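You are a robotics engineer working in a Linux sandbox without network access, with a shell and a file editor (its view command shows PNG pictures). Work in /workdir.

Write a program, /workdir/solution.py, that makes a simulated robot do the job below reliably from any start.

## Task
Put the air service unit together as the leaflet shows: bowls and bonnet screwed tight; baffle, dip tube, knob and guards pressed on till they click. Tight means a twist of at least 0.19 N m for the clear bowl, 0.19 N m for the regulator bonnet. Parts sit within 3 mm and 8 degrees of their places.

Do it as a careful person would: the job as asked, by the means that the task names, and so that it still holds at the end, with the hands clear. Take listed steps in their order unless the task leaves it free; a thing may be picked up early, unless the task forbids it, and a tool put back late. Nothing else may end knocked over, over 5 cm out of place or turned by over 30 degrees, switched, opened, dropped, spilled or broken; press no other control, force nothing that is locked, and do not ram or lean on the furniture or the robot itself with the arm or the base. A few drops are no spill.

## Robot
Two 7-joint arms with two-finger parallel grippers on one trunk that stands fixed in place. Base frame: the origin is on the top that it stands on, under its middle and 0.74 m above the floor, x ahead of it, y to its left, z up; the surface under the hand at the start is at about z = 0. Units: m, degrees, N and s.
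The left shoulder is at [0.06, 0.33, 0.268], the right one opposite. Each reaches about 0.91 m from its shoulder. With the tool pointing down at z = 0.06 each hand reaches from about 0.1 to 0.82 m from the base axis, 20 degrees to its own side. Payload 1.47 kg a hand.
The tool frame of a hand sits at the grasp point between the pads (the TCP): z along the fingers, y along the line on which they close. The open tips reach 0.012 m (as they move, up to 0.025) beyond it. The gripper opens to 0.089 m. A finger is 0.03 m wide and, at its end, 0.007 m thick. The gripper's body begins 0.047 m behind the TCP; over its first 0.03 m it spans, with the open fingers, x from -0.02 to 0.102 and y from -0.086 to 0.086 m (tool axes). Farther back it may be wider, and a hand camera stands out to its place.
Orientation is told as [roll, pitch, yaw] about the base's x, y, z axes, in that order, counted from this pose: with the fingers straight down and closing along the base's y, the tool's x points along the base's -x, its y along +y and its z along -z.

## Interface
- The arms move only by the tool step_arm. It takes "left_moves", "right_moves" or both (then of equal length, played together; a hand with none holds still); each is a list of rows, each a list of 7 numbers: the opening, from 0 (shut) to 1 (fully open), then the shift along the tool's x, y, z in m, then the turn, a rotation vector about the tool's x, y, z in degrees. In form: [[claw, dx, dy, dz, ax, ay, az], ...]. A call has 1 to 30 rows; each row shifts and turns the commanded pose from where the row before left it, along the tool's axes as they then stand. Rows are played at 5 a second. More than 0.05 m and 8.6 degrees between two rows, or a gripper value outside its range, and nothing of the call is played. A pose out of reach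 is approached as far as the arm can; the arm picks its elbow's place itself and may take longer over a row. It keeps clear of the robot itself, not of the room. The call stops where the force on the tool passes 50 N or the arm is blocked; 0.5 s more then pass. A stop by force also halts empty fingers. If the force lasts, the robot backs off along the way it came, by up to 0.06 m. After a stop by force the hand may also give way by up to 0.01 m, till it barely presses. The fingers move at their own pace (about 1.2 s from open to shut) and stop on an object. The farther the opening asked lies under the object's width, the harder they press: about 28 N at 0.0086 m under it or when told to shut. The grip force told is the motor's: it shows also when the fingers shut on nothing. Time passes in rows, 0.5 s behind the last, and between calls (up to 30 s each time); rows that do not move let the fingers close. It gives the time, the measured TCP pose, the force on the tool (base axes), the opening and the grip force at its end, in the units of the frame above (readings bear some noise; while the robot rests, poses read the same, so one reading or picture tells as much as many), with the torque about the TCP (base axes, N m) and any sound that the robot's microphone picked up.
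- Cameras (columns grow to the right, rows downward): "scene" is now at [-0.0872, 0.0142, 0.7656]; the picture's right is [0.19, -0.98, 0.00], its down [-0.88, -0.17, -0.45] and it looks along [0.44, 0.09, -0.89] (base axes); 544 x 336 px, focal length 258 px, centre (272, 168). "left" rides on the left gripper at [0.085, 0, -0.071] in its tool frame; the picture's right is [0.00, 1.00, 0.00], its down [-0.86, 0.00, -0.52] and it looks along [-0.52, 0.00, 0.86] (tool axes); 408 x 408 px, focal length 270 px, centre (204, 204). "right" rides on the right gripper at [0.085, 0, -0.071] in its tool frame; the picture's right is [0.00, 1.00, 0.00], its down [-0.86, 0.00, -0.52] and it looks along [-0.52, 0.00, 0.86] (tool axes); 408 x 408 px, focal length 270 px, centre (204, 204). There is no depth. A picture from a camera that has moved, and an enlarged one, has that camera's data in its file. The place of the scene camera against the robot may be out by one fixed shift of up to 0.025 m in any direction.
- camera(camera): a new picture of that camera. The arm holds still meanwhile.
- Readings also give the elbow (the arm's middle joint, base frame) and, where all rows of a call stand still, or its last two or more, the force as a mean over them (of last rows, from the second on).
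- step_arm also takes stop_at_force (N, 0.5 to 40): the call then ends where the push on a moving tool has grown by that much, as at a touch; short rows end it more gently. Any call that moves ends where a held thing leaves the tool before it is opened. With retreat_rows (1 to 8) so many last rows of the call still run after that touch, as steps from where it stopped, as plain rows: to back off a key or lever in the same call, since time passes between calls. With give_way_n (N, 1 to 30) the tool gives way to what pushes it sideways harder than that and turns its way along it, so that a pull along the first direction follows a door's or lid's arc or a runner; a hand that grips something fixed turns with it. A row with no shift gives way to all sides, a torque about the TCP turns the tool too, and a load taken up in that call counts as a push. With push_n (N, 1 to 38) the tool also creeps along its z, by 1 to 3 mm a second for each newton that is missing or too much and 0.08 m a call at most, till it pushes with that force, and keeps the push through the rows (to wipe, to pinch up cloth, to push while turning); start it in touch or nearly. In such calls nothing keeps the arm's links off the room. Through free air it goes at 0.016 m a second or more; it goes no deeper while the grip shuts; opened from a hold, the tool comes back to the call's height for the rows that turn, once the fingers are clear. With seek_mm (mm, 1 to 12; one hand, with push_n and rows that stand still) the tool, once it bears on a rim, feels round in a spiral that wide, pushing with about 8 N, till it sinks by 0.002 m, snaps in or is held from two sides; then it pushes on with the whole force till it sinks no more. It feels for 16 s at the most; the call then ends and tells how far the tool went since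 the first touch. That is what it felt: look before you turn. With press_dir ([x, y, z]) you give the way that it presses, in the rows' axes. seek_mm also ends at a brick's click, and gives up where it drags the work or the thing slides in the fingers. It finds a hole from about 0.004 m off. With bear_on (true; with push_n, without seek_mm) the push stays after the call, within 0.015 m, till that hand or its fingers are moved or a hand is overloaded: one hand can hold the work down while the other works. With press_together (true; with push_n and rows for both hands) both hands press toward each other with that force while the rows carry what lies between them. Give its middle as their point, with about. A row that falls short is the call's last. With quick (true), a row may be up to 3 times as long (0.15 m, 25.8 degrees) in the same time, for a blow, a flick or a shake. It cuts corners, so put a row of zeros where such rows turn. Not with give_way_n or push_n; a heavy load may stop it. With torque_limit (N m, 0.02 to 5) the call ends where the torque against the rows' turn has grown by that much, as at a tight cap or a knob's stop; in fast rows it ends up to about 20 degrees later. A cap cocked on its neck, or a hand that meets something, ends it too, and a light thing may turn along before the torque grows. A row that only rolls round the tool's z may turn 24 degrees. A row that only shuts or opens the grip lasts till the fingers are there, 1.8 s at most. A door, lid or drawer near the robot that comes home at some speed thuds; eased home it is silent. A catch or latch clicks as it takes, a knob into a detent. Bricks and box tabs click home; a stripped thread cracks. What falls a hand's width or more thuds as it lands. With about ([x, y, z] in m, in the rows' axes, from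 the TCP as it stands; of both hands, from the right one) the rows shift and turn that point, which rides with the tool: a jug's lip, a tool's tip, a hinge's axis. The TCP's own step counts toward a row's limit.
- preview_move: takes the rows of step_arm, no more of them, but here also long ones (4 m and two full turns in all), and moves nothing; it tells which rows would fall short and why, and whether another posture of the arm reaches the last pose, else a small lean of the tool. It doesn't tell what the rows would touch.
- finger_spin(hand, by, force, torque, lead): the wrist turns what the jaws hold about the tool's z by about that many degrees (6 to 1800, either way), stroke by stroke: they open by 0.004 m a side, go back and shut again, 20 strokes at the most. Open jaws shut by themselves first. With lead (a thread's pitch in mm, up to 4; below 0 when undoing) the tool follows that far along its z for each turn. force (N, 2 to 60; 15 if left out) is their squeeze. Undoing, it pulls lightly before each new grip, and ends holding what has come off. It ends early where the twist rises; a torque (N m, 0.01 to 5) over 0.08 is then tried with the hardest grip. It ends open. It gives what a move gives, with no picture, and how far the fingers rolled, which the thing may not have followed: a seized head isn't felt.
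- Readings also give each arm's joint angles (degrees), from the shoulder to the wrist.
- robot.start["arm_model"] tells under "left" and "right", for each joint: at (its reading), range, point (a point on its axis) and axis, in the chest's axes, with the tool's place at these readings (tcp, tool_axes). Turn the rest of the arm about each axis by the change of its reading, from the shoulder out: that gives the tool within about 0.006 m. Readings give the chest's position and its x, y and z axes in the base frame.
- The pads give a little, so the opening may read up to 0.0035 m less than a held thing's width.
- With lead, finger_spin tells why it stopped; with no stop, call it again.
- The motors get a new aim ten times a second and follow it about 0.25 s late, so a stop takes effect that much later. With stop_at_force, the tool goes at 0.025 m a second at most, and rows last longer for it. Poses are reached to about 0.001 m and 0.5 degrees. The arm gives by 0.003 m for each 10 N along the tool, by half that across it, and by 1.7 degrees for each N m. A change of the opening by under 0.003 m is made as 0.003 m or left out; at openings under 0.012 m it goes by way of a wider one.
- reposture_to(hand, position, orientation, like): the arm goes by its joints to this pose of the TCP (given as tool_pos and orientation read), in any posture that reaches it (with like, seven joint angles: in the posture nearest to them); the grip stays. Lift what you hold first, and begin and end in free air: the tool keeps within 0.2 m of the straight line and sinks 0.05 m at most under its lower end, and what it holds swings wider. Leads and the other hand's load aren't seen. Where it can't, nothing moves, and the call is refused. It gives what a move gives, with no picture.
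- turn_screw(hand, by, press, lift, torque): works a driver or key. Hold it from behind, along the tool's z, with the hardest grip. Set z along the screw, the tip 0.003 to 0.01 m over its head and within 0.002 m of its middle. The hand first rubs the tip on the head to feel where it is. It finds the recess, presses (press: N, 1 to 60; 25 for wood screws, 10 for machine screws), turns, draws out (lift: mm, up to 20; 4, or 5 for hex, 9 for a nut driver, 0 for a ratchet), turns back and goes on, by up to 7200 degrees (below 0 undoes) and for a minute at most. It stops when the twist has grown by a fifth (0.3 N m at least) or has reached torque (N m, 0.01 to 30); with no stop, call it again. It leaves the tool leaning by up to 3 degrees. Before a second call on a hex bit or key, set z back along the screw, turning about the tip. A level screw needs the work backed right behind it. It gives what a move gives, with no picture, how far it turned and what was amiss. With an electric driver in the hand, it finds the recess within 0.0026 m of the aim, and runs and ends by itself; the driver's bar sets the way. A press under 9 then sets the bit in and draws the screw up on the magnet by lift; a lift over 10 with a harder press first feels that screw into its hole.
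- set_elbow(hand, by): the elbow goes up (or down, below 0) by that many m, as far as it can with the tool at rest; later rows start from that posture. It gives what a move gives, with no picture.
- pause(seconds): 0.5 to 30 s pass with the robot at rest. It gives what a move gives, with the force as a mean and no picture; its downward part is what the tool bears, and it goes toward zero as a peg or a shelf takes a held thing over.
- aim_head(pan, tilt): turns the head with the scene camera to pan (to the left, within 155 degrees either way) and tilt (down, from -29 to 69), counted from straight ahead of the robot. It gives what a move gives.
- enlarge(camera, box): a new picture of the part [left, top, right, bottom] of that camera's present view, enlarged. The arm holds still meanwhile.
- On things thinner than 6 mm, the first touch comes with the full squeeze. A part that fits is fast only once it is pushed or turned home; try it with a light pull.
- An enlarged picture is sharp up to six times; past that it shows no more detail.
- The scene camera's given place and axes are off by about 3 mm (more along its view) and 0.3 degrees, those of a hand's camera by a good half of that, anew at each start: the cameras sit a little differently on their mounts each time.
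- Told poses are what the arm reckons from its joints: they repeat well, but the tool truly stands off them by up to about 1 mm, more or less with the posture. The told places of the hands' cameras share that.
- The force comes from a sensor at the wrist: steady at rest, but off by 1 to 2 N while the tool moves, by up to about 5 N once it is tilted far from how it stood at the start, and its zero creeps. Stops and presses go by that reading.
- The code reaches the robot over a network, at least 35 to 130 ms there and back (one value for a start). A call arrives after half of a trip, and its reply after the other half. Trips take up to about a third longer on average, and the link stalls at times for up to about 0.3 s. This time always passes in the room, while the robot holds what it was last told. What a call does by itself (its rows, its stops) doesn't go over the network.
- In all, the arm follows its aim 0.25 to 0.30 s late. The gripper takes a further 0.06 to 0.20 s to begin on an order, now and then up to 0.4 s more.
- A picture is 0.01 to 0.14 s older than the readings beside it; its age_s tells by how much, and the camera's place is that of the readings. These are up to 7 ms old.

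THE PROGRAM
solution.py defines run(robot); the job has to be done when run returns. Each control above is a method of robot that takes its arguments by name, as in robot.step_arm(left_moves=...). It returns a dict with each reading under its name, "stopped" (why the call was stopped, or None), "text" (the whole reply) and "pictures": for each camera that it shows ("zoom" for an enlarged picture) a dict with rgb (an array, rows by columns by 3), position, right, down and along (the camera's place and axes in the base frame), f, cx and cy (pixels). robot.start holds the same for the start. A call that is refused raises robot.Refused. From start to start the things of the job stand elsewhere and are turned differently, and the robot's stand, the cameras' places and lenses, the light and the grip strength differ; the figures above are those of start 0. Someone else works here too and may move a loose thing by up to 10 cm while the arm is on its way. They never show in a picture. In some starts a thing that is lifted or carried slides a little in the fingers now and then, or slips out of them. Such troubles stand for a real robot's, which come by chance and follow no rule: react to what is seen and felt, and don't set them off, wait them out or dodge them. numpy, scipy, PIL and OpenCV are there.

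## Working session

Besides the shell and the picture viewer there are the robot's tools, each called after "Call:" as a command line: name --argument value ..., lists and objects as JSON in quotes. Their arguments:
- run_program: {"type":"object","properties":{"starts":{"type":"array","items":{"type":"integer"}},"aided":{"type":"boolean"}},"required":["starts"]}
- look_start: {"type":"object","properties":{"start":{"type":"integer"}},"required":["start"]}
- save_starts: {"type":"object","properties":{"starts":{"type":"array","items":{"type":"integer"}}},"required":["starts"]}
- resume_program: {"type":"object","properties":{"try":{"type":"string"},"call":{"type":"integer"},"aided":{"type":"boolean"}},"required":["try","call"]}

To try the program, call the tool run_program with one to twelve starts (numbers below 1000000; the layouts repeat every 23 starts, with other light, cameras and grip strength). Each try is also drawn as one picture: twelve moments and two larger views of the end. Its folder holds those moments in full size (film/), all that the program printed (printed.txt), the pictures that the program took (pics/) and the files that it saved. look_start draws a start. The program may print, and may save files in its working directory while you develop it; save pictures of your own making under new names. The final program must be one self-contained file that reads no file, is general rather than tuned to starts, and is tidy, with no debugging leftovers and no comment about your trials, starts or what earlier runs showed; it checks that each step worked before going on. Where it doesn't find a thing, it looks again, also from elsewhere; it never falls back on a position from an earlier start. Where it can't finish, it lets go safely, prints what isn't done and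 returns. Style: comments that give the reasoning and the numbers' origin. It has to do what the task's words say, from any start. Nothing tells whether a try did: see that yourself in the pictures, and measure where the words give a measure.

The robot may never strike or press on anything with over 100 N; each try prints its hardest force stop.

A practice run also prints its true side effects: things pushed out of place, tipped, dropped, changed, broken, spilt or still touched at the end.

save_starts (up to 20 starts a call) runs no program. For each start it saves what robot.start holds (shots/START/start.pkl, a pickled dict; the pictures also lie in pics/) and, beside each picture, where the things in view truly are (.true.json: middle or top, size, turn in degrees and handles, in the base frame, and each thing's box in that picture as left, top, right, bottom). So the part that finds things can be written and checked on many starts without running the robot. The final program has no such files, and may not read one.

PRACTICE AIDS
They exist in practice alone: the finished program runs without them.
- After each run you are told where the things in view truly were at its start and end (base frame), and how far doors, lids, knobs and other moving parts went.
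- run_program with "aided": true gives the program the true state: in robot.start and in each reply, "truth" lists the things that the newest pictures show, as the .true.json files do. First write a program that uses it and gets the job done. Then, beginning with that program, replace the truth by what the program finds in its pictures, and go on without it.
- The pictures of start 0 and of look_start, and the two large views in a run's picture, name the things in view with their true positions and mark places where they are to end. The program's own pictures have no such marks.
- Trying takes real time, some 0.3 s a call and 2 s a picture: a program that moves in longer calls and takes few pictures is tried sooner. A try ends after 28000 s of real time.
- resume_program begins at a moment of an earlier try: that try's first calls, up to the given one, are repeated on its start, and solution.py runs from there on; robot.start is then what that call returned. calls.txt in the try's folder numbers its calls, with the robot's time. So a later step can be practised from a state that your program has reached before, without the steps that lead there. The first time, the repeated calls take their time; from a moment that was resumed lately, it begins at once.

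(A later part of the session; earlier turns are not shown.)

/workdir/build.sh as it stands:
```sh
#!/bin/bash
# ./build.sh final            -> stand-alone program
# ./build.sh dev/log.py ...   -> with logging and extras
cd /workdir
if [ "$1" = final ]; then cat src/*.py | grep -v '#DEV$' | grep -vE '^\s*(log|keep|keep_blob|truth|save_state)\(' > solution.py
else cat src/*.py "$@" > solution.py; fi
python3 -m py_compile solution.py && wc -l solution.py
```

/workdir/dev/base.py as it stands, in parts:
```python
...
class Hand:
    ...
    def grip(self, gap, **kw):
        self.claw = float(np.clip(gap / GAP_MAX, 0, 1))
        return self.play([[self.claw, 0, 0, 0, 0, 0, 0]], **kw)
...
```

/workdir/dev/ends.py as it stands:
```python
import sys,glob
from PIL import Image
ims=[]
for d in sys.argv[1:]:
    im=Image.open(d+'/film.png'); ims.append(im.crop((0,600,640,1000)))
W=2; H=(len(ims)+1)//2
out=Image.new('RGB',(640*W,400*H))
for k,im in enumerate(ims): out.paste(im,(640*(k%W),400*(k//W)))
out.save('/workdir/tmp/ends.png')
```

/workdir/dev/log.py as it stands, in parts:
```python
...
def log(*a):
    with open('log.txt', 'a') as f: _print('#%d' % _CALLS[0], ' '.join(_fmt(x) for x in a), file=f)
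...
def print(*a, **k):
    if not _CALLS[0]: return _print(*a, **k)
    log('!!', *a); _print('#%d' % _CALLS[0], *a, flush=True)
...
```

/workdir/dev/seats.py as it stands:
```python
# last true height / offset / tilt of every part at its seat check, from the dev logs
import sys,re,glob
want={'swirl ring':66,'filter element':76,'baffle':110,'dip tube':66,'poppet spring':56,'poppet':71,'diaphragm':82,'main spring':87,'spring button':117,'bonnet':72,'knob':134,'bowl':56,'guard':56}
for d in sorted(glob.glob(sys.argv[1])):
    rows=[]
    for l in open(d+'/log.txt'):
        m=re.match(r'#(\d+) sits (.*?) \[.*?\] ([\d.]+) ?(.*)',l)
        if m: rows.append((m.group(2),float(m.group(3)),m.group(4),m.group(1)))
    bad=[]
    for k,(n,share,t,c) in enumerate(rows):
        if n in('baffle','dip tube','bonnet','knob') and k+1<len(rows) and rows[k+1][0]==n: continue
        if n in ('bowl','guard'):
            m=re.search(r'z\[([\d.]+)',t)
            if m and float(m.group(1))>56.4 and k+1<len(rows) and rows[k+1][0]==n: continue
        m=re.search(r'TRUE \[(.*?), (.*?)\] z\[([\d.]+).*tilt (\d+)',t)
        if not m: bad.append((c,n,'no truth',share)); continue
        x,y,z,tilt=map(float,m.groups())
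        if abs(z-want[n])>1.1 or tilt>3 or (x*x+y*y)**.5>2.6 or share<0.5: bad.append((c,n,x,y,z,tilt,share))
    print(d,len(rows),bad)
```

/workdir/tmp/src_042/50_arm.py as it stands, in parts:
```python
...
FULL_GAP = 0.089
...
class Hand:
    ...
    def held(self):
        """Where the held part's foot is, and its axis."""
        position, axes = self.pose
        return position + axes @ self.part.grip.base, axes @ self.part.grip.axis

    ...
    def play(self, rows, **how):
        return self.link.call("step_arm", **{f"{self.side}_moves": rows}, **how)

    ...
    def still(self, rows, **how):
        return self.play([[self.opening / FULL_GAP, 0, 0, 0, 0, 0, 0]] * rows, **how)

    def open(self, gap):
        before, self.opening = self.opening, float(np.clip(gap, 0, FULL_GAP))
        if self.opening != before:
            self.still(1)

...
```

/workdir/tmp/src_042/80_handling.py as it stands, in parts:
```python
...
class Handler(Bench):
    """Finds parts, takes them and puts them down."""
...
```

Call:
run_program --starts '[87,88,92,93,94,95,96,97,98,99,100,101]' --aided true

```text
start 87: the program ran to its end; ended at 1346 s after 802 calls; force stops 0; side effects: none; picture: runs/043_start87/film.png
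truly, at the start (base frame, m): swirl ring middle [0.065, 0.091, 0.005], turned -4.0 degrees; filter element middle [0.463, 0.451, 0.017], turned -109.0 degrees; brass poppet middle [0.208, -0.006, 0.009], turned -23.0 degrees; regulator diaphragm middle [0.434, 0.088, 0.01], turned -45.0 degrees; main spring middle [0.438, -0.319, 0.018], turned 111.0 degrees; spring button middle [0.172, -0.245, 0.006], turned -60.0 degrees; filter baffle middle [0.142, 0.262, 0.009], turned 32.0 degrees; clear bowl middle [0.36, 0.099, 0.022], turned 91.0 degrees; bowl guard middle [0.422, 0.287, 0.026], turned -177.0 degrees; clear bowl middle [0.444, -0.191, 0.022], turned -73.0 degrees; bowl guard middle [0.219, 0.379, 0.026], turned -3.0 degrees; regulator bonnet middle [0.254, -0.29, 0.021], turned 6.0 degrees; regulator knob middle [0.369, -0.031, 0.011], turned 2.0 degrees; dip tube middle [0.431, -0.074, 0.009], turned -64.0 degrees; leaflet middle [0.577, 0.09, 0.133], turned -90.0 degrees
truly, at the end (base frame, m): filter baffle middle [0.298, 0.178, 0.119], turned -56.0 degrees; clear bowl middle [0.298, 0.002, 0.106], turned -36.0 degrees; bowl guard middle [0.298, 0.002, 0.088], turned -164.0 degrees; clear bowl middle [0.298, 0.178, 0.106], turned 177.0 degrees; bowl guard middle [0.298, 0.178, 0.088], turned 121.0 degrees; regulator bonnet middle [0.298, 0.09, 0.11], turned -23.0 degrees; regulator knob middle [0.298, 0.09, 0.145], turned 3.0 degrees; dip tube middle [0.298, 0.002, 0.096], turned -46.0 degrees
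#800 The unit is put together.

start 88: the program ran to its end; ended at 1237 s after 729 calls; force stops 0; side effects: none; picture: runs/043_start88/film.png
truly, at the start (base frame, m): swirl ring middle [0.293, 0.278, 0.005], turned -40.0 degrees; filter element middle [0.42, 0.5, 0.017], turned -28.0 degrees; poppet spring middle [0.376, -0.275, 0.008], turned 45.0 degrees; brass poppet middle [0.464, -0.296, 0.009], turned 169.0 degrees; regulator diaphragm middle [0.456, 0.1, 0.01], turned -48.0 degrees; main spring middle [0.489, -0.075, 0.018], turned -40.0 degrees; spring button middle [0.238, -0.009, 0.006], turned -91.0 degrees; filter baffle middle [0.153, 0.044, 0.009], turned 64.0 degrees; clear bowl middle [0.418, 0.357, 0.022], turned 106.0 degrees; bowl guard middle [0.16, 0.252, 0.026], turned 149.0 degrees; clear bowl middle [0.252, -0.289, 0.022], turned -38.0 degrees; bowl guard middle [0.428, 0.186, 0.026], turned -44.0 degrees; regulator bonnet middle [0.546, -0.376, 0.021], turned -161.0 degrees; regulator knob middle [0.573, -0.267, 0.011], turned -116.0 degrees; dip tube middle [0.263, -0.397, 0.009], turned -141.0 degrees; leaflet middle [0.627, 0.04, 0.133], turned -90.0 degrees
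truly, at the end (base frame, m): filter baffle middle [0.348, 0.128, 0.119], turned 65.0 degrees; clear bowl middle [0.348, 0.128, 0.106], turned -129.0 degrees; bowl guard middle [0.348, -0.048, 0.088], turned 90.0 degrees; clear bowl middle [0.348, -0.048, 0.106], turned 127.0 degrees; bowl guard middle [0.348, 0.128, 0.088], turned 44.0 degrees; regulator bonnet middle [0.348, 0.04, 0.11], turned -175.0 degrees; regulator knob middle [0.348, 0.04, 0.145], turned -101.0 degrees; dip tube middle [0.348, -0.048, 0.096], turned -43.0 degrees
#282 poppet spring: things are not where they seemed to be
#726 The unit is put together.

start 92: the program ran to its end; ended at 1336 s after 775 calls; force stops 0; side effects: none; picture: runs/043_start92/film.png
truly, at the start (base frame, m): swirl ring middle [0.287, 0.38, 0.005], turned 99.0 degrees; regulator diaphragm middle [0.434, -0.113, 0.01], turned 49.0 degrees; main spring middle [0.255, -0.09, 0.018], turned 69.0 degrees; spring button middle [0.274, 0.043, 0.006], turned -44.0 degrees; filter baffle middle [0.365, 0.392, 0.009], turned 163.0 degrees; clear bowl middle [0.235, 0.109, 0.022], turned -171.0 degrees; bowl guard middle [0.394, 0.493, 0.026], turned -119.0 degrees; clear bowl middle [0.101, 0.158, 0.022], turned 54.0 degrees; bowl guard middle [0.237, 0.297, 0.026], turned -9.0 degrees; regulator bonnet middle [0.582, -0.138, 0.021], turned -88.0 degrees; regulator knob middle [0.094, -0.085, 0.011], turned -171.0 degrees; dip tube middle [0.462, 0.136, 0.009], turned 97.0 degrees; leaflet middle [0.61, 0.165, 0.133], turned -90.0 degrees
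truly, at the end (base frame, m): 
#772 The unit is put together.

start 93: the program ran to its end; ended at 1437 s after 876 calls; force stops 0; side effects: none; picture: runs/043_start93/film.png
truly, at the start (base frame, m): swirl ring middle [0.444, 0.126, 0.005], turned 136.0 degrees; filter element middle [0.231, 0.245, 0.017], turned -8.0 degrees; poppet spring middle [0.49, -0.34, 0.008], turned -66.0 degrees; brass poppet middle [0.368, -0.414, 0.009], turned 42.0 degrees; regulator diaphragm middle [0.261, 0.074, 0.01], turned 53.0 degrees; main spring middle [0.11, -0.014, 0.018], turned -66.0 degrees; spring button middle [0.424, -0.122, 0.006], turned -125.0 degrees; filter baffle middle [0.385, 0.337, 0.009], turned 111.0 degrees; clear bowl middle [0.419, 0.025, 0.022], turned 75.0 degrees; bowl guard middle [0.472, 0.22, 0.026], turned -63.0 degrees; clear bowl middle [0.234, -0.068, 0.022], turned -67.0 degrees; bowl guard middle [0.237, 0.17, 0.026], turned -128.0 degrees; regulator knob middle [0.431, -0.25, 0.011], turned -159.0 degrees; dip tube middle [0.427, -0.343, 0.009], turned -118.0 degrees; leaflet middle [0.627, -0.06, 0.133], turned -90.0 degrees
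truly, at the end (base frame, m): 
#322 poppet: the poppet slipped out of the fingers
#366 poppet: the poppet slipped out of the fingers
#822 guard: the guard has slid in the fingers
#874 The unit is put together.

start 94: the program ran to its end; ended at 1411 s after 875 calls; force stops 0; side effects: none; picture: runs/043_start94/film.png
truly, at the start (base frame, m): swirl ring middle [0.136, 0.213, 0.005], turned -44.0 degrees; filter element middle [0.282, -0.032, 0.017], turned -115.0 degrees; poppet spring middle [0.344, -0.194, 0.008], turned -20.0 degrees; brass poppet middle [0.435, -0.031, 0.009], turned -40.0 degrees; regulator diaphragm middle [0.109, -0.13, 0.01], turned 117.0 degrees; main spring middle [0.384, -0.326, 0.018], turned -172.0 degrees; spring button middle [0.329, -0.476, 0.006], turned -101.0 degrees; filter baffle middle [0.265, 0.229, 0.009], turned 142.0 degrees; clear bowl middle [0.228, 0.333, 0.022], turned 105.0 degrees; bowl guard middle [0.422, 0.186, 0.026], turned -12.0 degrees; clear bowl middle [0.16, -0.013, 0.022], turned 60.0 degrees; bowl guard middle [0.459, 0.384, 0.026], turned 18.0 degrees; regulator bonnet middle [0.243, -0.322, 0.021], turned 69.0 degrees; regulator knob middle [0.422, -0.183, 0.011], turned -39.0 degrees; dip tube middle [0.456, -0.377, 0.009], turned -113.0 degrees; leaflet middle [0.627, -0.01, 0.133], turned -90.0 degrees
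truly, at the end (base frame, m): swirl ring middle [0.348, 0.079, 0.071], turned -75.0 degrees; filter baffle middle [0.348, 0.078, 0.119], turned 111.0 degrees; clear bowl middle [0.348, -0.098, 0.106], turned -90.0 degrees; bowl guard middle [0.348, -0.098, 0.088], turned -89.0 degrees; clear bowl middle [0.348, 0.078, 0.106], turned 101.0 degrees; bowl guard middle [0.348, 0.078, 0.088], turned -166.0 degrees; regulator bonnet middle [0.348, -0.01, 0.11], turned -98.0 degrees; regulator knob middle [0.348, -0.01, 0.145], turned 6.0 degrees; dip tube middle [0.348, -0.098, 0.096], turned -10.0 degrees
#374 diaphragm: the diaphragm has slid in the fingers
#450 spring button: things are not where they seemed to be
#873 The unit is put together.

start 95: the program ran to its end; ended at 1352 s after 800 calls; force stops 0; side effects: none; picture: runs/043_start95/film.png
truly, at the start (base frame, m): swirl ring middle [0.447, 0.291, 0.005], turned 28.0 degrees; filter element middle [0.193, 0.195, 0.017], turned -109.0 degrees; poppet spring middle [0.449, 0.023, 0.008], turned 134.0 degrees; brass poppet middle [0.49, -0.069, 0.009], turned 137.0 degrees; regulator diaphragm middle [0.237, -0.004, 0.01], turned -149.0 degrees; main spring middle [0.316, -0.208, 0.018], turned -30.0 degrees; spring button middle [0.274, -0.265, 0.006], turned 27.0 degrees; filter baffle middle [0.173, -0.083, 0.009], turned -95.0 degrees; clear bowl middle [0.13, 0.105, 0.022], turned 131.0 degrees; bowl guard middle [0.269, 0.156, 0.026], turned 161.0 degrees; clear bowl middle [0.513, -0.294, 0.022], turned 119.0 degrees; bowl guard middle [0.353, 0.394, 0.026], turned 162.0 degrees; regulator bonnet middle [0.233, -0.361, 0.021], turned -164.0 degrees; regulator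 knob middle [0.405, -0.148, 0.011], turned 151.0 degrees; dip tube middle [0.494, -0.208, 0.009], turned -180.0 degrees; leaflet middle [0.617, 0.033, 0.133], turned -89.0 degrees
truly, at the end (base frame, m): swirl ring middle [0.348, 0.128, 0.071], turned -17.0 degrees; filter baffle middle [0.348, 0.128, 0.119], turned -64.0 degrees; clear bowl middle [0.348, -0.048, 0.106], turned -78.0 degrees; bowl guard middle [0.348, -0.048, 0.088], turned -136.0 degrees; clear bowl middle [0.348, 0.128, 0.106], turned 8.0 degrees; bowl guard middle [0.348, 0.128, 0.088], turned -93.0 degrees; regulator bonnet middle [0.348, 0.04, 0.11], turned -4.0 degrees; regulator knob middle [0.348, 0.04, 0.145], turned -164.0 degrees; dip tube middle [0.348, -0.048, 0.096], turned 80.0 degrees
#683 guard: the guard does not go down
#797 The unit is put together.

start 96: the program ran to its end; ended at 1294 s after 742 calls; force stops 0; side effects: none; picture: runs/043_start96/film.png
truly, at the start (base frame, m): swirl ring middle [0.457, 0.374, 0.005], turned -6.0 degrees; filter element middle [0.225, 0.021, 0.017], turned 47.0 degrees; poppet spring middle [0.265, 0.175, 0.008], turned -53.0 degrees; regulator diaphragm middle [0.141, -0.156, 0.01], turned -132.0 degrees; main spring middle [0.327, -0.203, 0.018], turned 45.0 degrees; spring button middle [0.426, -0.116, 0.006], turned 12.0 degrees; filter baffle middle [0.429, 0.231, 0.009], turned 1.0 degrees; clear bowl middle [0.467, 0.072, 0.022], turned 22.0 degrees; bowl guard middle [0.349, 0.392, 0.026], turned -171.0 degrees; clear bowl middle [0.13, 0.014, 0.022], turned -6.0 degrees; bowl guard middle [0.256, 0.285, 0.026], turned -153.0 degrees; regulator bonnet middle [0.35, -0.331, 0.021], turned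 159.0 degrees; regulator knob middle [0.473, -0.2, 0.011], turned 35.0 degrees; dip tube middle [0.532, -0.324, 0.009], turned -136.0 degrees; leaflet middle [0.627, 0.04, 0.133], turned -90.0 degrees
truly, at the end (base frame, m): filter baffle middle [0.348, 0.128, 0.119], turned -29.0 degrees; clear bowl middle [0.348, -0.048, 0.106], turned 175.0 degrees; bowl guard middle [0.348, 0.128, 0.088], turned -154.0 degrees; clear bowl middle [0.348, 0.128, 0.106], turned -116.0 degrees; bowl guard middle [0.348, -0.048, 0.088], turned 43.0 degrees; regulator bonnet middle [0.348, 0.04, 0.11], turned 97.0 degrees; regulator knob middle [0.348, 0.04, 0.145], turned 35.0 degrees; dip tube middle [0.348, -0.048, 0.096], turned -40.0 degrees
#740 The unit is put together.

start 97: the program ran to its end; ended at 1447 s after 887 calls; force stops 0; side effects: none; picture: runs/043_start97/film.png
truly, at the start (base frame, m): swirl ring middle [0.209, -0.187, 0.005], turned -78.0 degrees; filter element middle [0.245, 0.372, 0.017], turned -37.0 degrees; brass poppet middle [0.245, -0.301, 0.009], turned -89.0 degrees; regulator diaphragm middle [0.024, -0.232, 0.01], turned 82.0 degrees; main spring middle [0.385, -0.109, 0.018], turned 130.0 degrees; spring button middle [0.306, -0.324, 0.006], turned -58.0 degrees; filter baffle middle [0.372, -0.03, 0.009], turned -8.0 degrees; clear bowl middle [0.063, 0.211, 0.022], turned -115.0 degrees; bowl guard middle [0.369, 0.323, 0.026], turned -159.0 degrees; clear bowl middle [0.094, -0.048, 0.022], turned 103.0 degrees; bowl guard middle [0.199, 0.155, 0.026], turned 144.0 degrees; regulator knob middle [0.407, -0.168, 0.011], turned 171.0 degrees; dip tube middle [0.367, -0.251, 0.009], turned 40.0 degrees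; leaflet middle [0.556, -0.091, 0.133], turned -88.0 degrees
truly, at the end (base frame, m): swirl ring middle [0.298, 0.078, 0.071], turned -79.0 degrees; filter element middle [0.298, 0.078, 0.093], turned -22.0 degrees; filter baffle middle [0.298, 0.078, 0.119], turned -24.0 degrees; clear bowl middle [0.298, 0.078, 0.106], turned -52.0 degrees; bowl guard middle [0.298, 0.078, 0.088], turned -89.0 degrees; clear bowl middle [0.298, -0.098, 0.106], turned -84.0 degrees; bowl guard middle [0.298, -0.098, 0.088], turned 75.0 degrees; regulator bonnet middle [0.298, -0.01, 0.11], turned -7.0 degrees; regulator knob middle [0.298, -0.01, 0.145], turned 171.0 degrees; dip tube middle [0.298, -0.098, 0.096], turned -61.0 degrees
#235 dip tube: things are not where they seemed to be
#410 diaphragm: the hand was held up on its way to the diaphragm
#885 The unit is put together.

start 98: the program ran to its end; ended at 1317 s after 790 calls; force stops 0; side effects: none; picture: runs/043_start98/film.png
truly, at the start (base frame, m): swirl ring middle [0.216, 0.072, 0.005], turned -161.0 degrees; filter element middle [0.392, 0.044, 0.017], turned -73.0 degrees; poppet spring middle [0.367, -0.431, 0.008], turned 122.0 degrees; regulator diaphragm middle [0.371, -0.515, 0.01], turned 104.0 degrees; main spring middle [0.212, -0.328, 0.018], turned -72.0 degrees; spring button middle [0.194, -0.265, 0.006], turned -62.0 degrees; filter baffle middle [0.142, 0.143, 0.009], turned -151.0 degrees; clear bowl middle [0.199, -0.165, 0.022], turned 121.0 degrees; bowl guard middle [0.285, 0.407, 0.026], turned -106.0 degrees; clear bowl middle [0.087, -0.144, 0.022], turned 56.0 degrees; bowl guard middle [0.31, 0.16, 0.026], turned -103.0 degrees; regulator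 bonnet middle [0.279, -0.408, 0.021], turned 125.0 degrees; regulator knob middle [0.328, -0.318, 0.011], turned 63.0 degrees; dip tube middle [0.414, -0.127, 0.009], turned -159.0 degrees; leaflet middle [0.568, -0.141, 0.133], turned -89.0 degrees
truly, at the end (base frame, m): 
#786 The unit is put together.

start 99: the program ran to its end; ended at 1331 s after 798 calls; force stops 0; side effects: none; picture: runs/043_start99/film.png
truly, at the start (base frame, m): swirl ring middle [0.404, 0.286, 0.005], turned -87.0 degrees; filter element middle [0.328, 0.35, 0.017], turned 159.0 degrees; poppet spring middle [0.486, 0.022, 0.008], turned 173.0 degrees; brass poppet middle [0.265, -0.108, 0.009], turned 124.0 degrees; regulator diaphragm middle [0.18, -0.335, 0.01], turned -176.0 degrees; main spring middle [0.178, -0.182, 0.018], turned 53.0 degrees; spring button middle [0.481, -0.036, 0.006], turned 5.0 degrees; filter baffle middle [0.264, 0.163, 0.009], turned -122.0 degrees; clear bowl middle [0.444, 0.18, 0.022], turned -15.0 degrees; bowl guard middle [0.247, 0.253, 0.026], turned -110.0 degrees; clear bowl middle [0.19, 0.006, 0.022], turned 167.0 degrees; bowl guard middle [0.182, 0.135, 0.026], turned -81.0 degrees; regulator bonnet middle [0.578, -0.3, 0.021], turned 50.0 degrees; regulator knob middle [0.37, -0.171, 0.011], turned 15.0 degrees; dip tube middle [0.401, -0.465, 0.009], turned -82.0 degrees; leaflet middle [0.627, 0.04, 0.133], turned -90.0 degrees
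truly, at the end (base frame, m): filter baffle middle [0.348, 0.128, 0.119], turned -137.0 degrees; clear bowl middle [0.348, 0.128, 0.106], turned -49.0 degrees; bowl guard middle [0.348, 0.128, 0.088], turned -61.0 degrees; clear bowl middle [0.348, -0.048, 0.106], turned -88.0 degrees; bowl guard middle [0.348, -0.048, 0.088], turned 134.0 degrees; regulator bonnet middle [0.348, 0.04, 0.11], turned 38.0 degrees; regulator knob middle [0.348, 0.04, 0.145], turned 60.0 degrees; dip tube middle [0.348, -0.048, 0.096], turned 137.0 degrees
#563 bowl: things are not where they seemed to be
#795 The unit is put together.

start 100: the program ran to its end; ended at 1334 s after 756 calls; force stops 0; side effects: none; picture: runs/043_start100/film.png
truly, at the start (base frame, m): swirl ring middle [0.215, 0.269, 0.005], turned 42.0 degrees; filter element middle [0.417, 0.085, 0.017], turned 66.0 degrees; poppet spring middle [0.267, -0.21, 0.008], turned 80.0 degrees; brass poppet middle [0.294, -0.383, 0.009], turned 147.0 degrees; regulator diaphragm middle [0.108, -0.13, 0.01], turned 19.0 degrees; main spring middle [0.329, -0.259, 0.018], turned -51.0 degrees; spring button middle [0.426, -0.277, 0.006], turned 139.0 degrees; filter baffle middle [0.465, 0.147, 0.009], turned 126.0 degrees; clear bowl middle [0.405, 0.36, 0.022], turned 180.0 degrees; bowl guard middle [0.368, 0.242, 0.026], turned 140.0 degrees; clear bowl middle [0.145, 0.006, 0.022], turned 36.0 degrees; bowl guard middle [0.26, 0.401, 0.026], turned -65.0 degrees; regulator bonnet middle [0.425, -0.04, 0.021], turned -128.0 degrees; regulator knob middle [0.246, 0.002, 0.011], turned -116.0 degrees; dip tube middle [0.474, -0.343, 0.009], turned 102.0 degrees; leaflet middle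 [0.627, 0.04, 0.133], turned -90.0 degrees
truly, at the end (base frame, m): 
#739 guard: the guard did not click
#751 The unit is put together.

start 101: the program ran to its end; ended at 1317 s after 797 calls; force stops 0; side effects: none; picture: runs/043_start101/film.png
truly, at the start (base frame, m): swirl ring middle [0.247, 0.387, 0.005], turned 82.0 degrees; filter element middle [0.422, 0.127, 0.017], turned -119.0 degrees; brass poppet middle [0.376, -0.236, 0.009], turned -131.0 degrees; regulator diaphragm middle [0.102, -0.017, 0.01], turned -156.0 degrees; main spring middle [0.185, -0.367, 0.018], turned -32.0 degrees; spring button middle [0.303, -0.201, 0.006], turned -10.0 degrees; filter baffle middle [0.186, 0.349, 0.009], turned -69.0 degrees; clear bowl middle [0.361, 0.221, 0.022], turned 51.0 degrees; bowl guard middle [0.265, 0.268, 0.026], turned 99.0 degrees; clear bowl middle [0.403, -0.147, 0.022], turned 24.0 degrees; bowl guard middle [0.104, 0.199, 0.026], turned -39.0 degrees; regulator bonnet middle [0.358, -0.366, 0.021], turned 96.0 degrees; dip tube middle [0.185, -0.065, 0.009], turned -91.0 degrees; leaflet middle [0.572, -0.021, 0.133], turned -90.0 degrees
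truly, at the end (base frame, m): clear bowl middle [0.298, 0.078, 0.106], turned -115.0 degrees; bowl guard middle [0.298, 0.078, 0.088], turned 164.0 degrees; clear bowl middle [0.298, -0.098, 0.106], turned -38.0 degrees; bowl guard middle [0.298, -0.098, 0.088], turned -121.0 degrees; regulator bonnet middle [0.298, -0.01, 0.11], turned -25.0 degrees; regulator knob middle [0.298, -0.01, 0.145], turned -65.0 degrees; dip tube middle [0.298, -0.098, 0.096], turned -131.0 degrees
#792 The unit is put together.
```

```bash
cd /workdir
sed -i 's/tilt>3 or/3<tilt<177 or/; s/(x\*x+y\*y)\*\*.5>2.6/(x*x+y*y)**.5>2.9/' dev/seats.py; python3 dev/seats.py 'runs/043_*'; grep -l -E "LEANT" runs/043_*/log.txt; grep -h NEAR runs/043_*/log.txt | cut -c1-150 | sort -k6 -n | head -4
grep -E "^#(6[6-9][0-9]) " runs/043_start95/log.txt | cut -c1-240; echo; grep -E "^#7[2-5][0-9] " runs/043_start100/log.txt | cut -c1-240; python3 dev/ends.py runs/043_start92 runs/043_start93 runs/043_start98 runs/043_start100
```

```text
runs/043_start100 23 [('732', 'guard', 'no truth', 0.9612), ('751', 'guard', 'no truth', 0.9613)]
runs/043_start101 25 [('330', 'poppet', 0.0878, 0.1192, 71.0, 0.0, 0.4605)]
runs/043_start87 23 []
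runs/043_start88 25 []
runs/043_start92 23 [('772', 'guard', 'no truth', 0.9014)]
runs/043_start93 23 [('861', 'guard', 'no truth', 0.9883), ('874', 'guard', 'no truth', 0.9536)]
runs/043_start94 24 []
runs/043_start95 23 [('723', 'guard', 'no truth', 0.9255)]
runs/043_start96 23 [('384', 'spring button', 0.7296, -0.3221, 117.0, 0.0, 0.3333)]
runs/043_start97 23 []
runs/043_start98 23 [('724', 'guard', 'no truth', 0.9685), ('774', 'guard', 'no truth', 0.8597), ('786', 'guard', 'no truth', 0.8427)]
runs/043_start99 23 []
#459 NEAR step_arm left 30 0.0234 [1.4, 40.5, 31.7, 124.5, 18.9, 86.2, -154.0]
#460 NEAR step_arm left 30 0.0234 [1.4, 40.5, 31.8, 124.7, 18.9, 86.1, -154.1]
#660 plan guard left 0.1309 0 None [0.0, 0.0, 63.14] 51.2000 65.2000 [0.0, 0.0, 0.09] None [-13.39, -27.07, 0.0, 155.66, 0.0, 51.41, 91.6] [1.6, -32.1, -0.1, 117.8, 0.0, 94.3, 1.4]
#665 second look [0.3571, 0.4008, 0.032] 0.0410 0.0000 0.9771 guard [0.3566, 0.4012, -0.0] [0.0, 0.0, 1.0]
#666 measure guard [-0.4228, 0.3999, 0.0] 0.0000 0.9914 [356.68, 401.18, 0.0]
#668 measure guard [0.6085, -0.3963, 0.0] 0.0000 0.9943 [357.29, 400.78, 0.0]
#670 gripped guard 50.8000 51.2000 27.0 [0.4081, -0.5823, 0.0649] [-0.5, 0.3, 1.2]
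#673 in hand guard 1383 1.0032 0.5755 0.0000 50.8000 TRUE [0.6, -0.5, -0.4] tilt 180/0
#677 in hand guard 1383 0.9813 0.5637 0.0000 50.8000 TRUE [0.8, -0.8, -0.5] tilt 179/0
#680    ~ step_arm 1143.5000 [0.3489, 0.1272, 0.1244] F [-0.6, 0.0, 0.7] gap 0.0504 row 27 (left hand): FORCE []
#680 lowered guard [0.45, -0.48, 3.94] [-0.6, 0.0, 0.7] [0.0, -0.04, -0.03]
#681 eased [0.95, -0.58, 3.74] [-1.3, 0.1, 8.3] [-0.2, 0.1, -74.9]
#682    ~ step_arm 1162.5000 [0.3483, 0.1278, 0.1237] F [-1.3, -9.5, 6.8] gap 0.0504  ['the left tool went since the first touch: [-0.0008, 0.0007, -0.0005]']
#682 sought [-0.15, 0.12, 3.24] [-1.3, -9.5, 6.8] [-0.5, -0.4, -75.0]
#683 !! guard: the guard does not go down
#688 in hand guard 1383 0.4669 0.7876 -3.3445 50.4000 TRUE [-1.3, -0.1, 3.3] tilt 175/0
#689 slid guard
#692    ~ step_arm 1183.5000 [0.358, 0.3, 0.0686] F [-0.3, 0.3, 0.5] gap 0.0504 row 9 (left hand): FORCE []
#692 put down guard [0.32, 0.23, 5.53] [-0.3, 0.3, 0.5] TRUE [-0.6, 0.1, 3.4] tilt 175/0

#721 in hand guard 2009 0.9559 0.6307 0.0000 50.5000 TRUE [0.2, -0.7, -0.1] tilt 180/0
#725 in hand guard 2009 0.9346 0.6250 0.0000 50.5000 TRUE [0.1, -0.1, 0.0] tilt 180/0
#728    ~ step_arm 1281.7000 [0.3484, -0.0488, 0.1206] F [0.6, 0.5, 1.4] gap 0.0505 row 28 (left hand): FORCE []
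#728 lowered guard [-0.2385, 0.1746, -0.0804] [0.6, 0.5, 1.4] [-0.08, 0.11, 0.04]
#732 sits guard [0.0362, 0.2871, 0.7218] 0.9612 
#736    ~ step_arm 1296.1000 [0.3491, -0.0495, 0.1453] F [0.5, 0.7, 1.7] gap 0.0448 row 6 (left hand): FORCE []
#736 touch [0.46, -0.73, 1.2] 0.0448
#737 press 14 [-0.04, -1.23, -3.2] [-1.6, 0.8, 7.9] [0.0, -0.1, -90.3] 0.0564
#739 !! guard: the guard did not click
#743    ~ step_arm 1311.9000 [0.349, -0.0493, 0.1454] F [0.4, 0.2, 1.6] gap 0.0451 row 7 (left hand): FORCE []
#743 touch [0.36, -0.53, 1.3] 0.0451
#744 press 14 [0.06, -1.03, 1.3] [-2.1, 2.2, 13.5] [0.3, -0.1, -90.1] 0.0435
#745 press 18 [0.16, -1.13, 1.2] [-4.1, 4.1, 18.0] [0.3, -0.1, -90.1] 0.0435
#746 press 22 [0.06, -1.13, 1.1] [-3.4, 4.1, 22.4] [0.4, -0.3, -90.1] 0.0435
#747    ~ step_arm 1321.4000 [0.3487, -0.0499, 0.1443] F [-2.5, 3.6, 24.9] gap 0.0440  ['heard: snap']
#747 press 26 [0.06, -1.13, 0.2] [-2.5, 3.6, 24.9] [0.3, -0.4, -90.1] 0.0440
#751 sits guard [0.1698, 0.3548, 0.8791] 0.9613 
#751 !! The unit is put together.
```

View /workdir/tmp/ends.png

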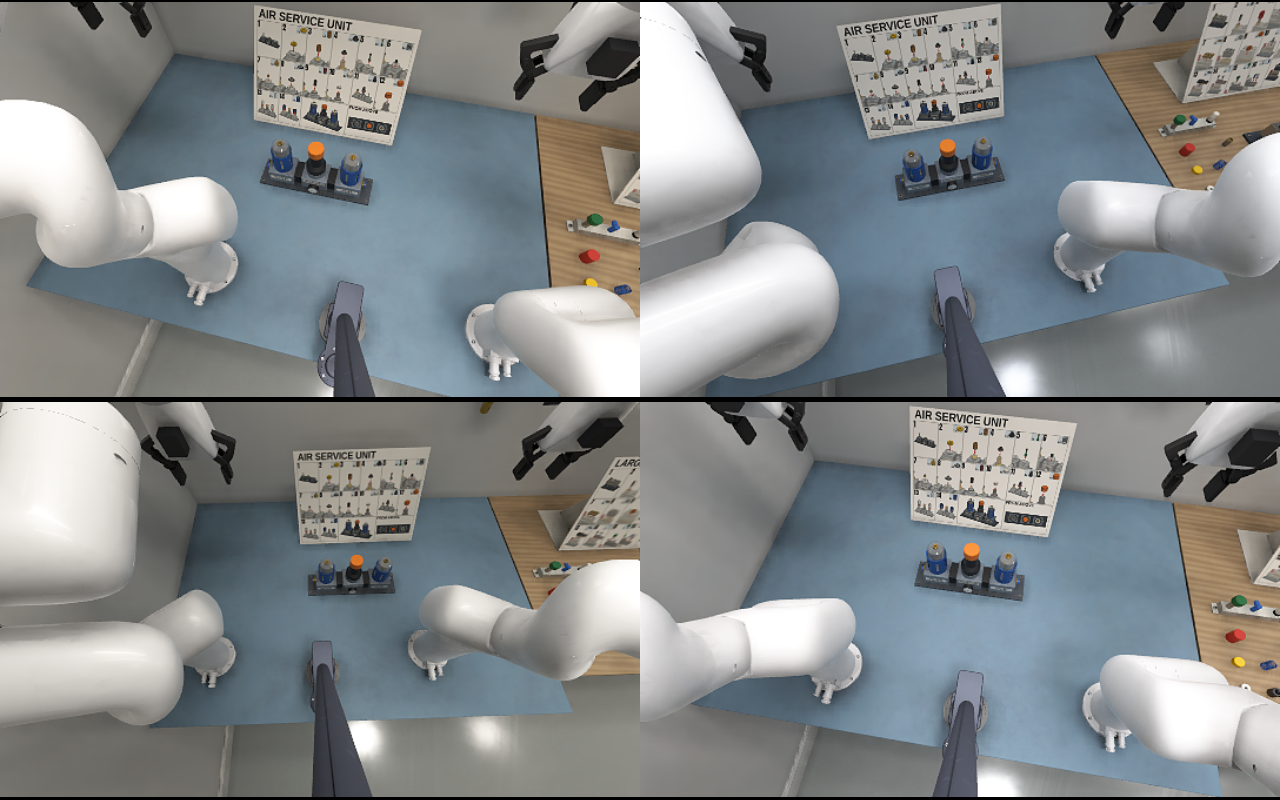

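```bash
cd /workdir; grep -h -B1 -E "^#[0-9]+ spun" runs/043_start87/log.txt | cut -c1-560; python3 - <<'EOF'
import re,glob,collections
c=collections.Counter(); rolled=[]
for f in glob.glob('/workdir/runs/04[23]_*/log.txt'):
    for l in open(f):
        if '~ finger_spin' in l: c[re.sub(r'[-\d.]+','N',l.split('gap')[1])[:150]]+=1
        m=re.match(r'#\d+ spun ([-\d.]+)',l)
        if m: rolled.append(float(m.group(1)))
for k,v in c.most_common(): print(v,k.strip())
print(sorted(int(r) for r in rolled))
EOF
```

```text
#481    ~ finger_spin 664.5000 [0.299, 0.0896, 0.1313] F [-0.9, -0.3, -0.2] gap 0.0515 the twist at the wrist rose to the torque asked for ['fingers rolled: 1060.0', 'strokes: 8', 'stopped: the twist at the wrist rose to the torque asked for']
#481 spun 1060.0000 [299.0, 89.6, 131.3] [0.2, 0.8, 170.6]
--
#601    ~ finger_spin 903.9000 [0.2987, 0.1774, 0.1334] F [-0.9, 0.0, 0.1] gap 0.0645  ['fingers rolled: 950.0', 'strokes: 6']
#601 spun 950.0000 [298.7, 177.4, 133.4] [1.0, 0.5, 84.7]
#602    ~ finger_spin 929.1000 [0.2985, 0.1775, 0.133] F [-0.7, -0.2, 0.3] gap 0.0648 the twist at the wrist rose to the torque asked for ['fingers rolled: 109.0', 'strokes: 3', 'stopped: the twist at the wrist rose to the torque asked for']
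#602 spun 109.0000 [298.5, 177.5, 133.0] [-0.7, -1.0, -161.8]
--
#673    ~ finger_spin 1117.0000 [0.2975, 0.0021, 0.1324] F [0.4, -0.8, -0.1] gap 0.0648  ['fingers rolled: 1060.0', 'strokes: 7']
#673 spun 1060.0000 [297.5, 2.1, 132.4] [0.4, -0.3, -25.0]
#674    ~ finger_spin 1139.1000 [0.2975, 0.0023, 0.1325] F [0.7, -0.7, -0.1] gap 0.0648 the twist at the wrist rose to the torque asked for ['fingers rolled: 1.0', 'strokes: 2', 'stopped: the twist at the wrist rose to the torque asked for']
#674 spun 1.0000 [297.5, 2.3, 132.5] [-0.2, 0.1, 141.4]
72 N the twist at the wrist rose to the torque asked for ['fingers rolled: N', 'strokes: N', 'stopped: the twist at the wrist rose to the torque asked f
28 N  ['fingers rolled: N', 'strokes: N']
[1, 1, 10, 20, 31, 41, 42, 63, 84, 86, 104, 105, 108, 108, 109, 109, 110, 114, 132, 132, 132, 133, 134, 134, 134, 138, 139, 169, 900, 910, 910, 910, 930, 930, 930, 930, 940, 940, 950, 950, 950, 950, 960, 960, 970, 970, 970, 970, 1010, 1020, 1020, 1028, 1030, 1031, 1039, 1049, 1050, 1050, 1051, 1053, 1053, 1055, 1055, 1056, 1056, 1056, 1057, 1057, 1057, 1058, 1058, 1058, 1058, 1060, 1060, 1060, 1062, 1063, 1063, 1063, 1064, 1067, 1068, 1068, 1070, 1070, 1071, 1071, 1071, 1072, 1073, 1073, 1073, 1073, 1074, 1074, 1075, 1077, 1080, 1082]
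```

```bash
cd /workdir; cat > dev/e19.py <<'EOF'
# recovery test: lets go of a part now and then after the lift
_cg = Handler.check_grip; _RNG = [None]; _DROPS = {}
def _cg2(self, hand):
    part = hand.part
    if _RNG[0] is None: _RNG[0] = np.random.default_rng(int(self.link.robot.start['pictures']['scene']['rgb'].sum()))
    part.grip.n = getattr(part.grip, 'n', 0) + 1
    if part.grip.n == 2 and _DROPS.get(id(part), 0) < 2 and _RNG[0].random() < 0.3:
        _DROPS[id(part)] = _DROPS.get(id(part), 0) + 1
        log('TESTDROP', part.kind.name, *hand.held())
        hand.play([[(part.grip.gap + 0.006) / FULL_GAP, 0, 0, 0, 0, 0, 0]]); hand.still(2)
    return _cg(self, hand)
Handler.check_grip = _cg2
_pr = print
def print(*a, **k):
    if 'slipped out' in str(a[0]): return log('!!', *a)
    _pr(*a, **k)
EOF
./build.sh dev/log.py dev/e19.py
```

```text
2391 solution.py
```

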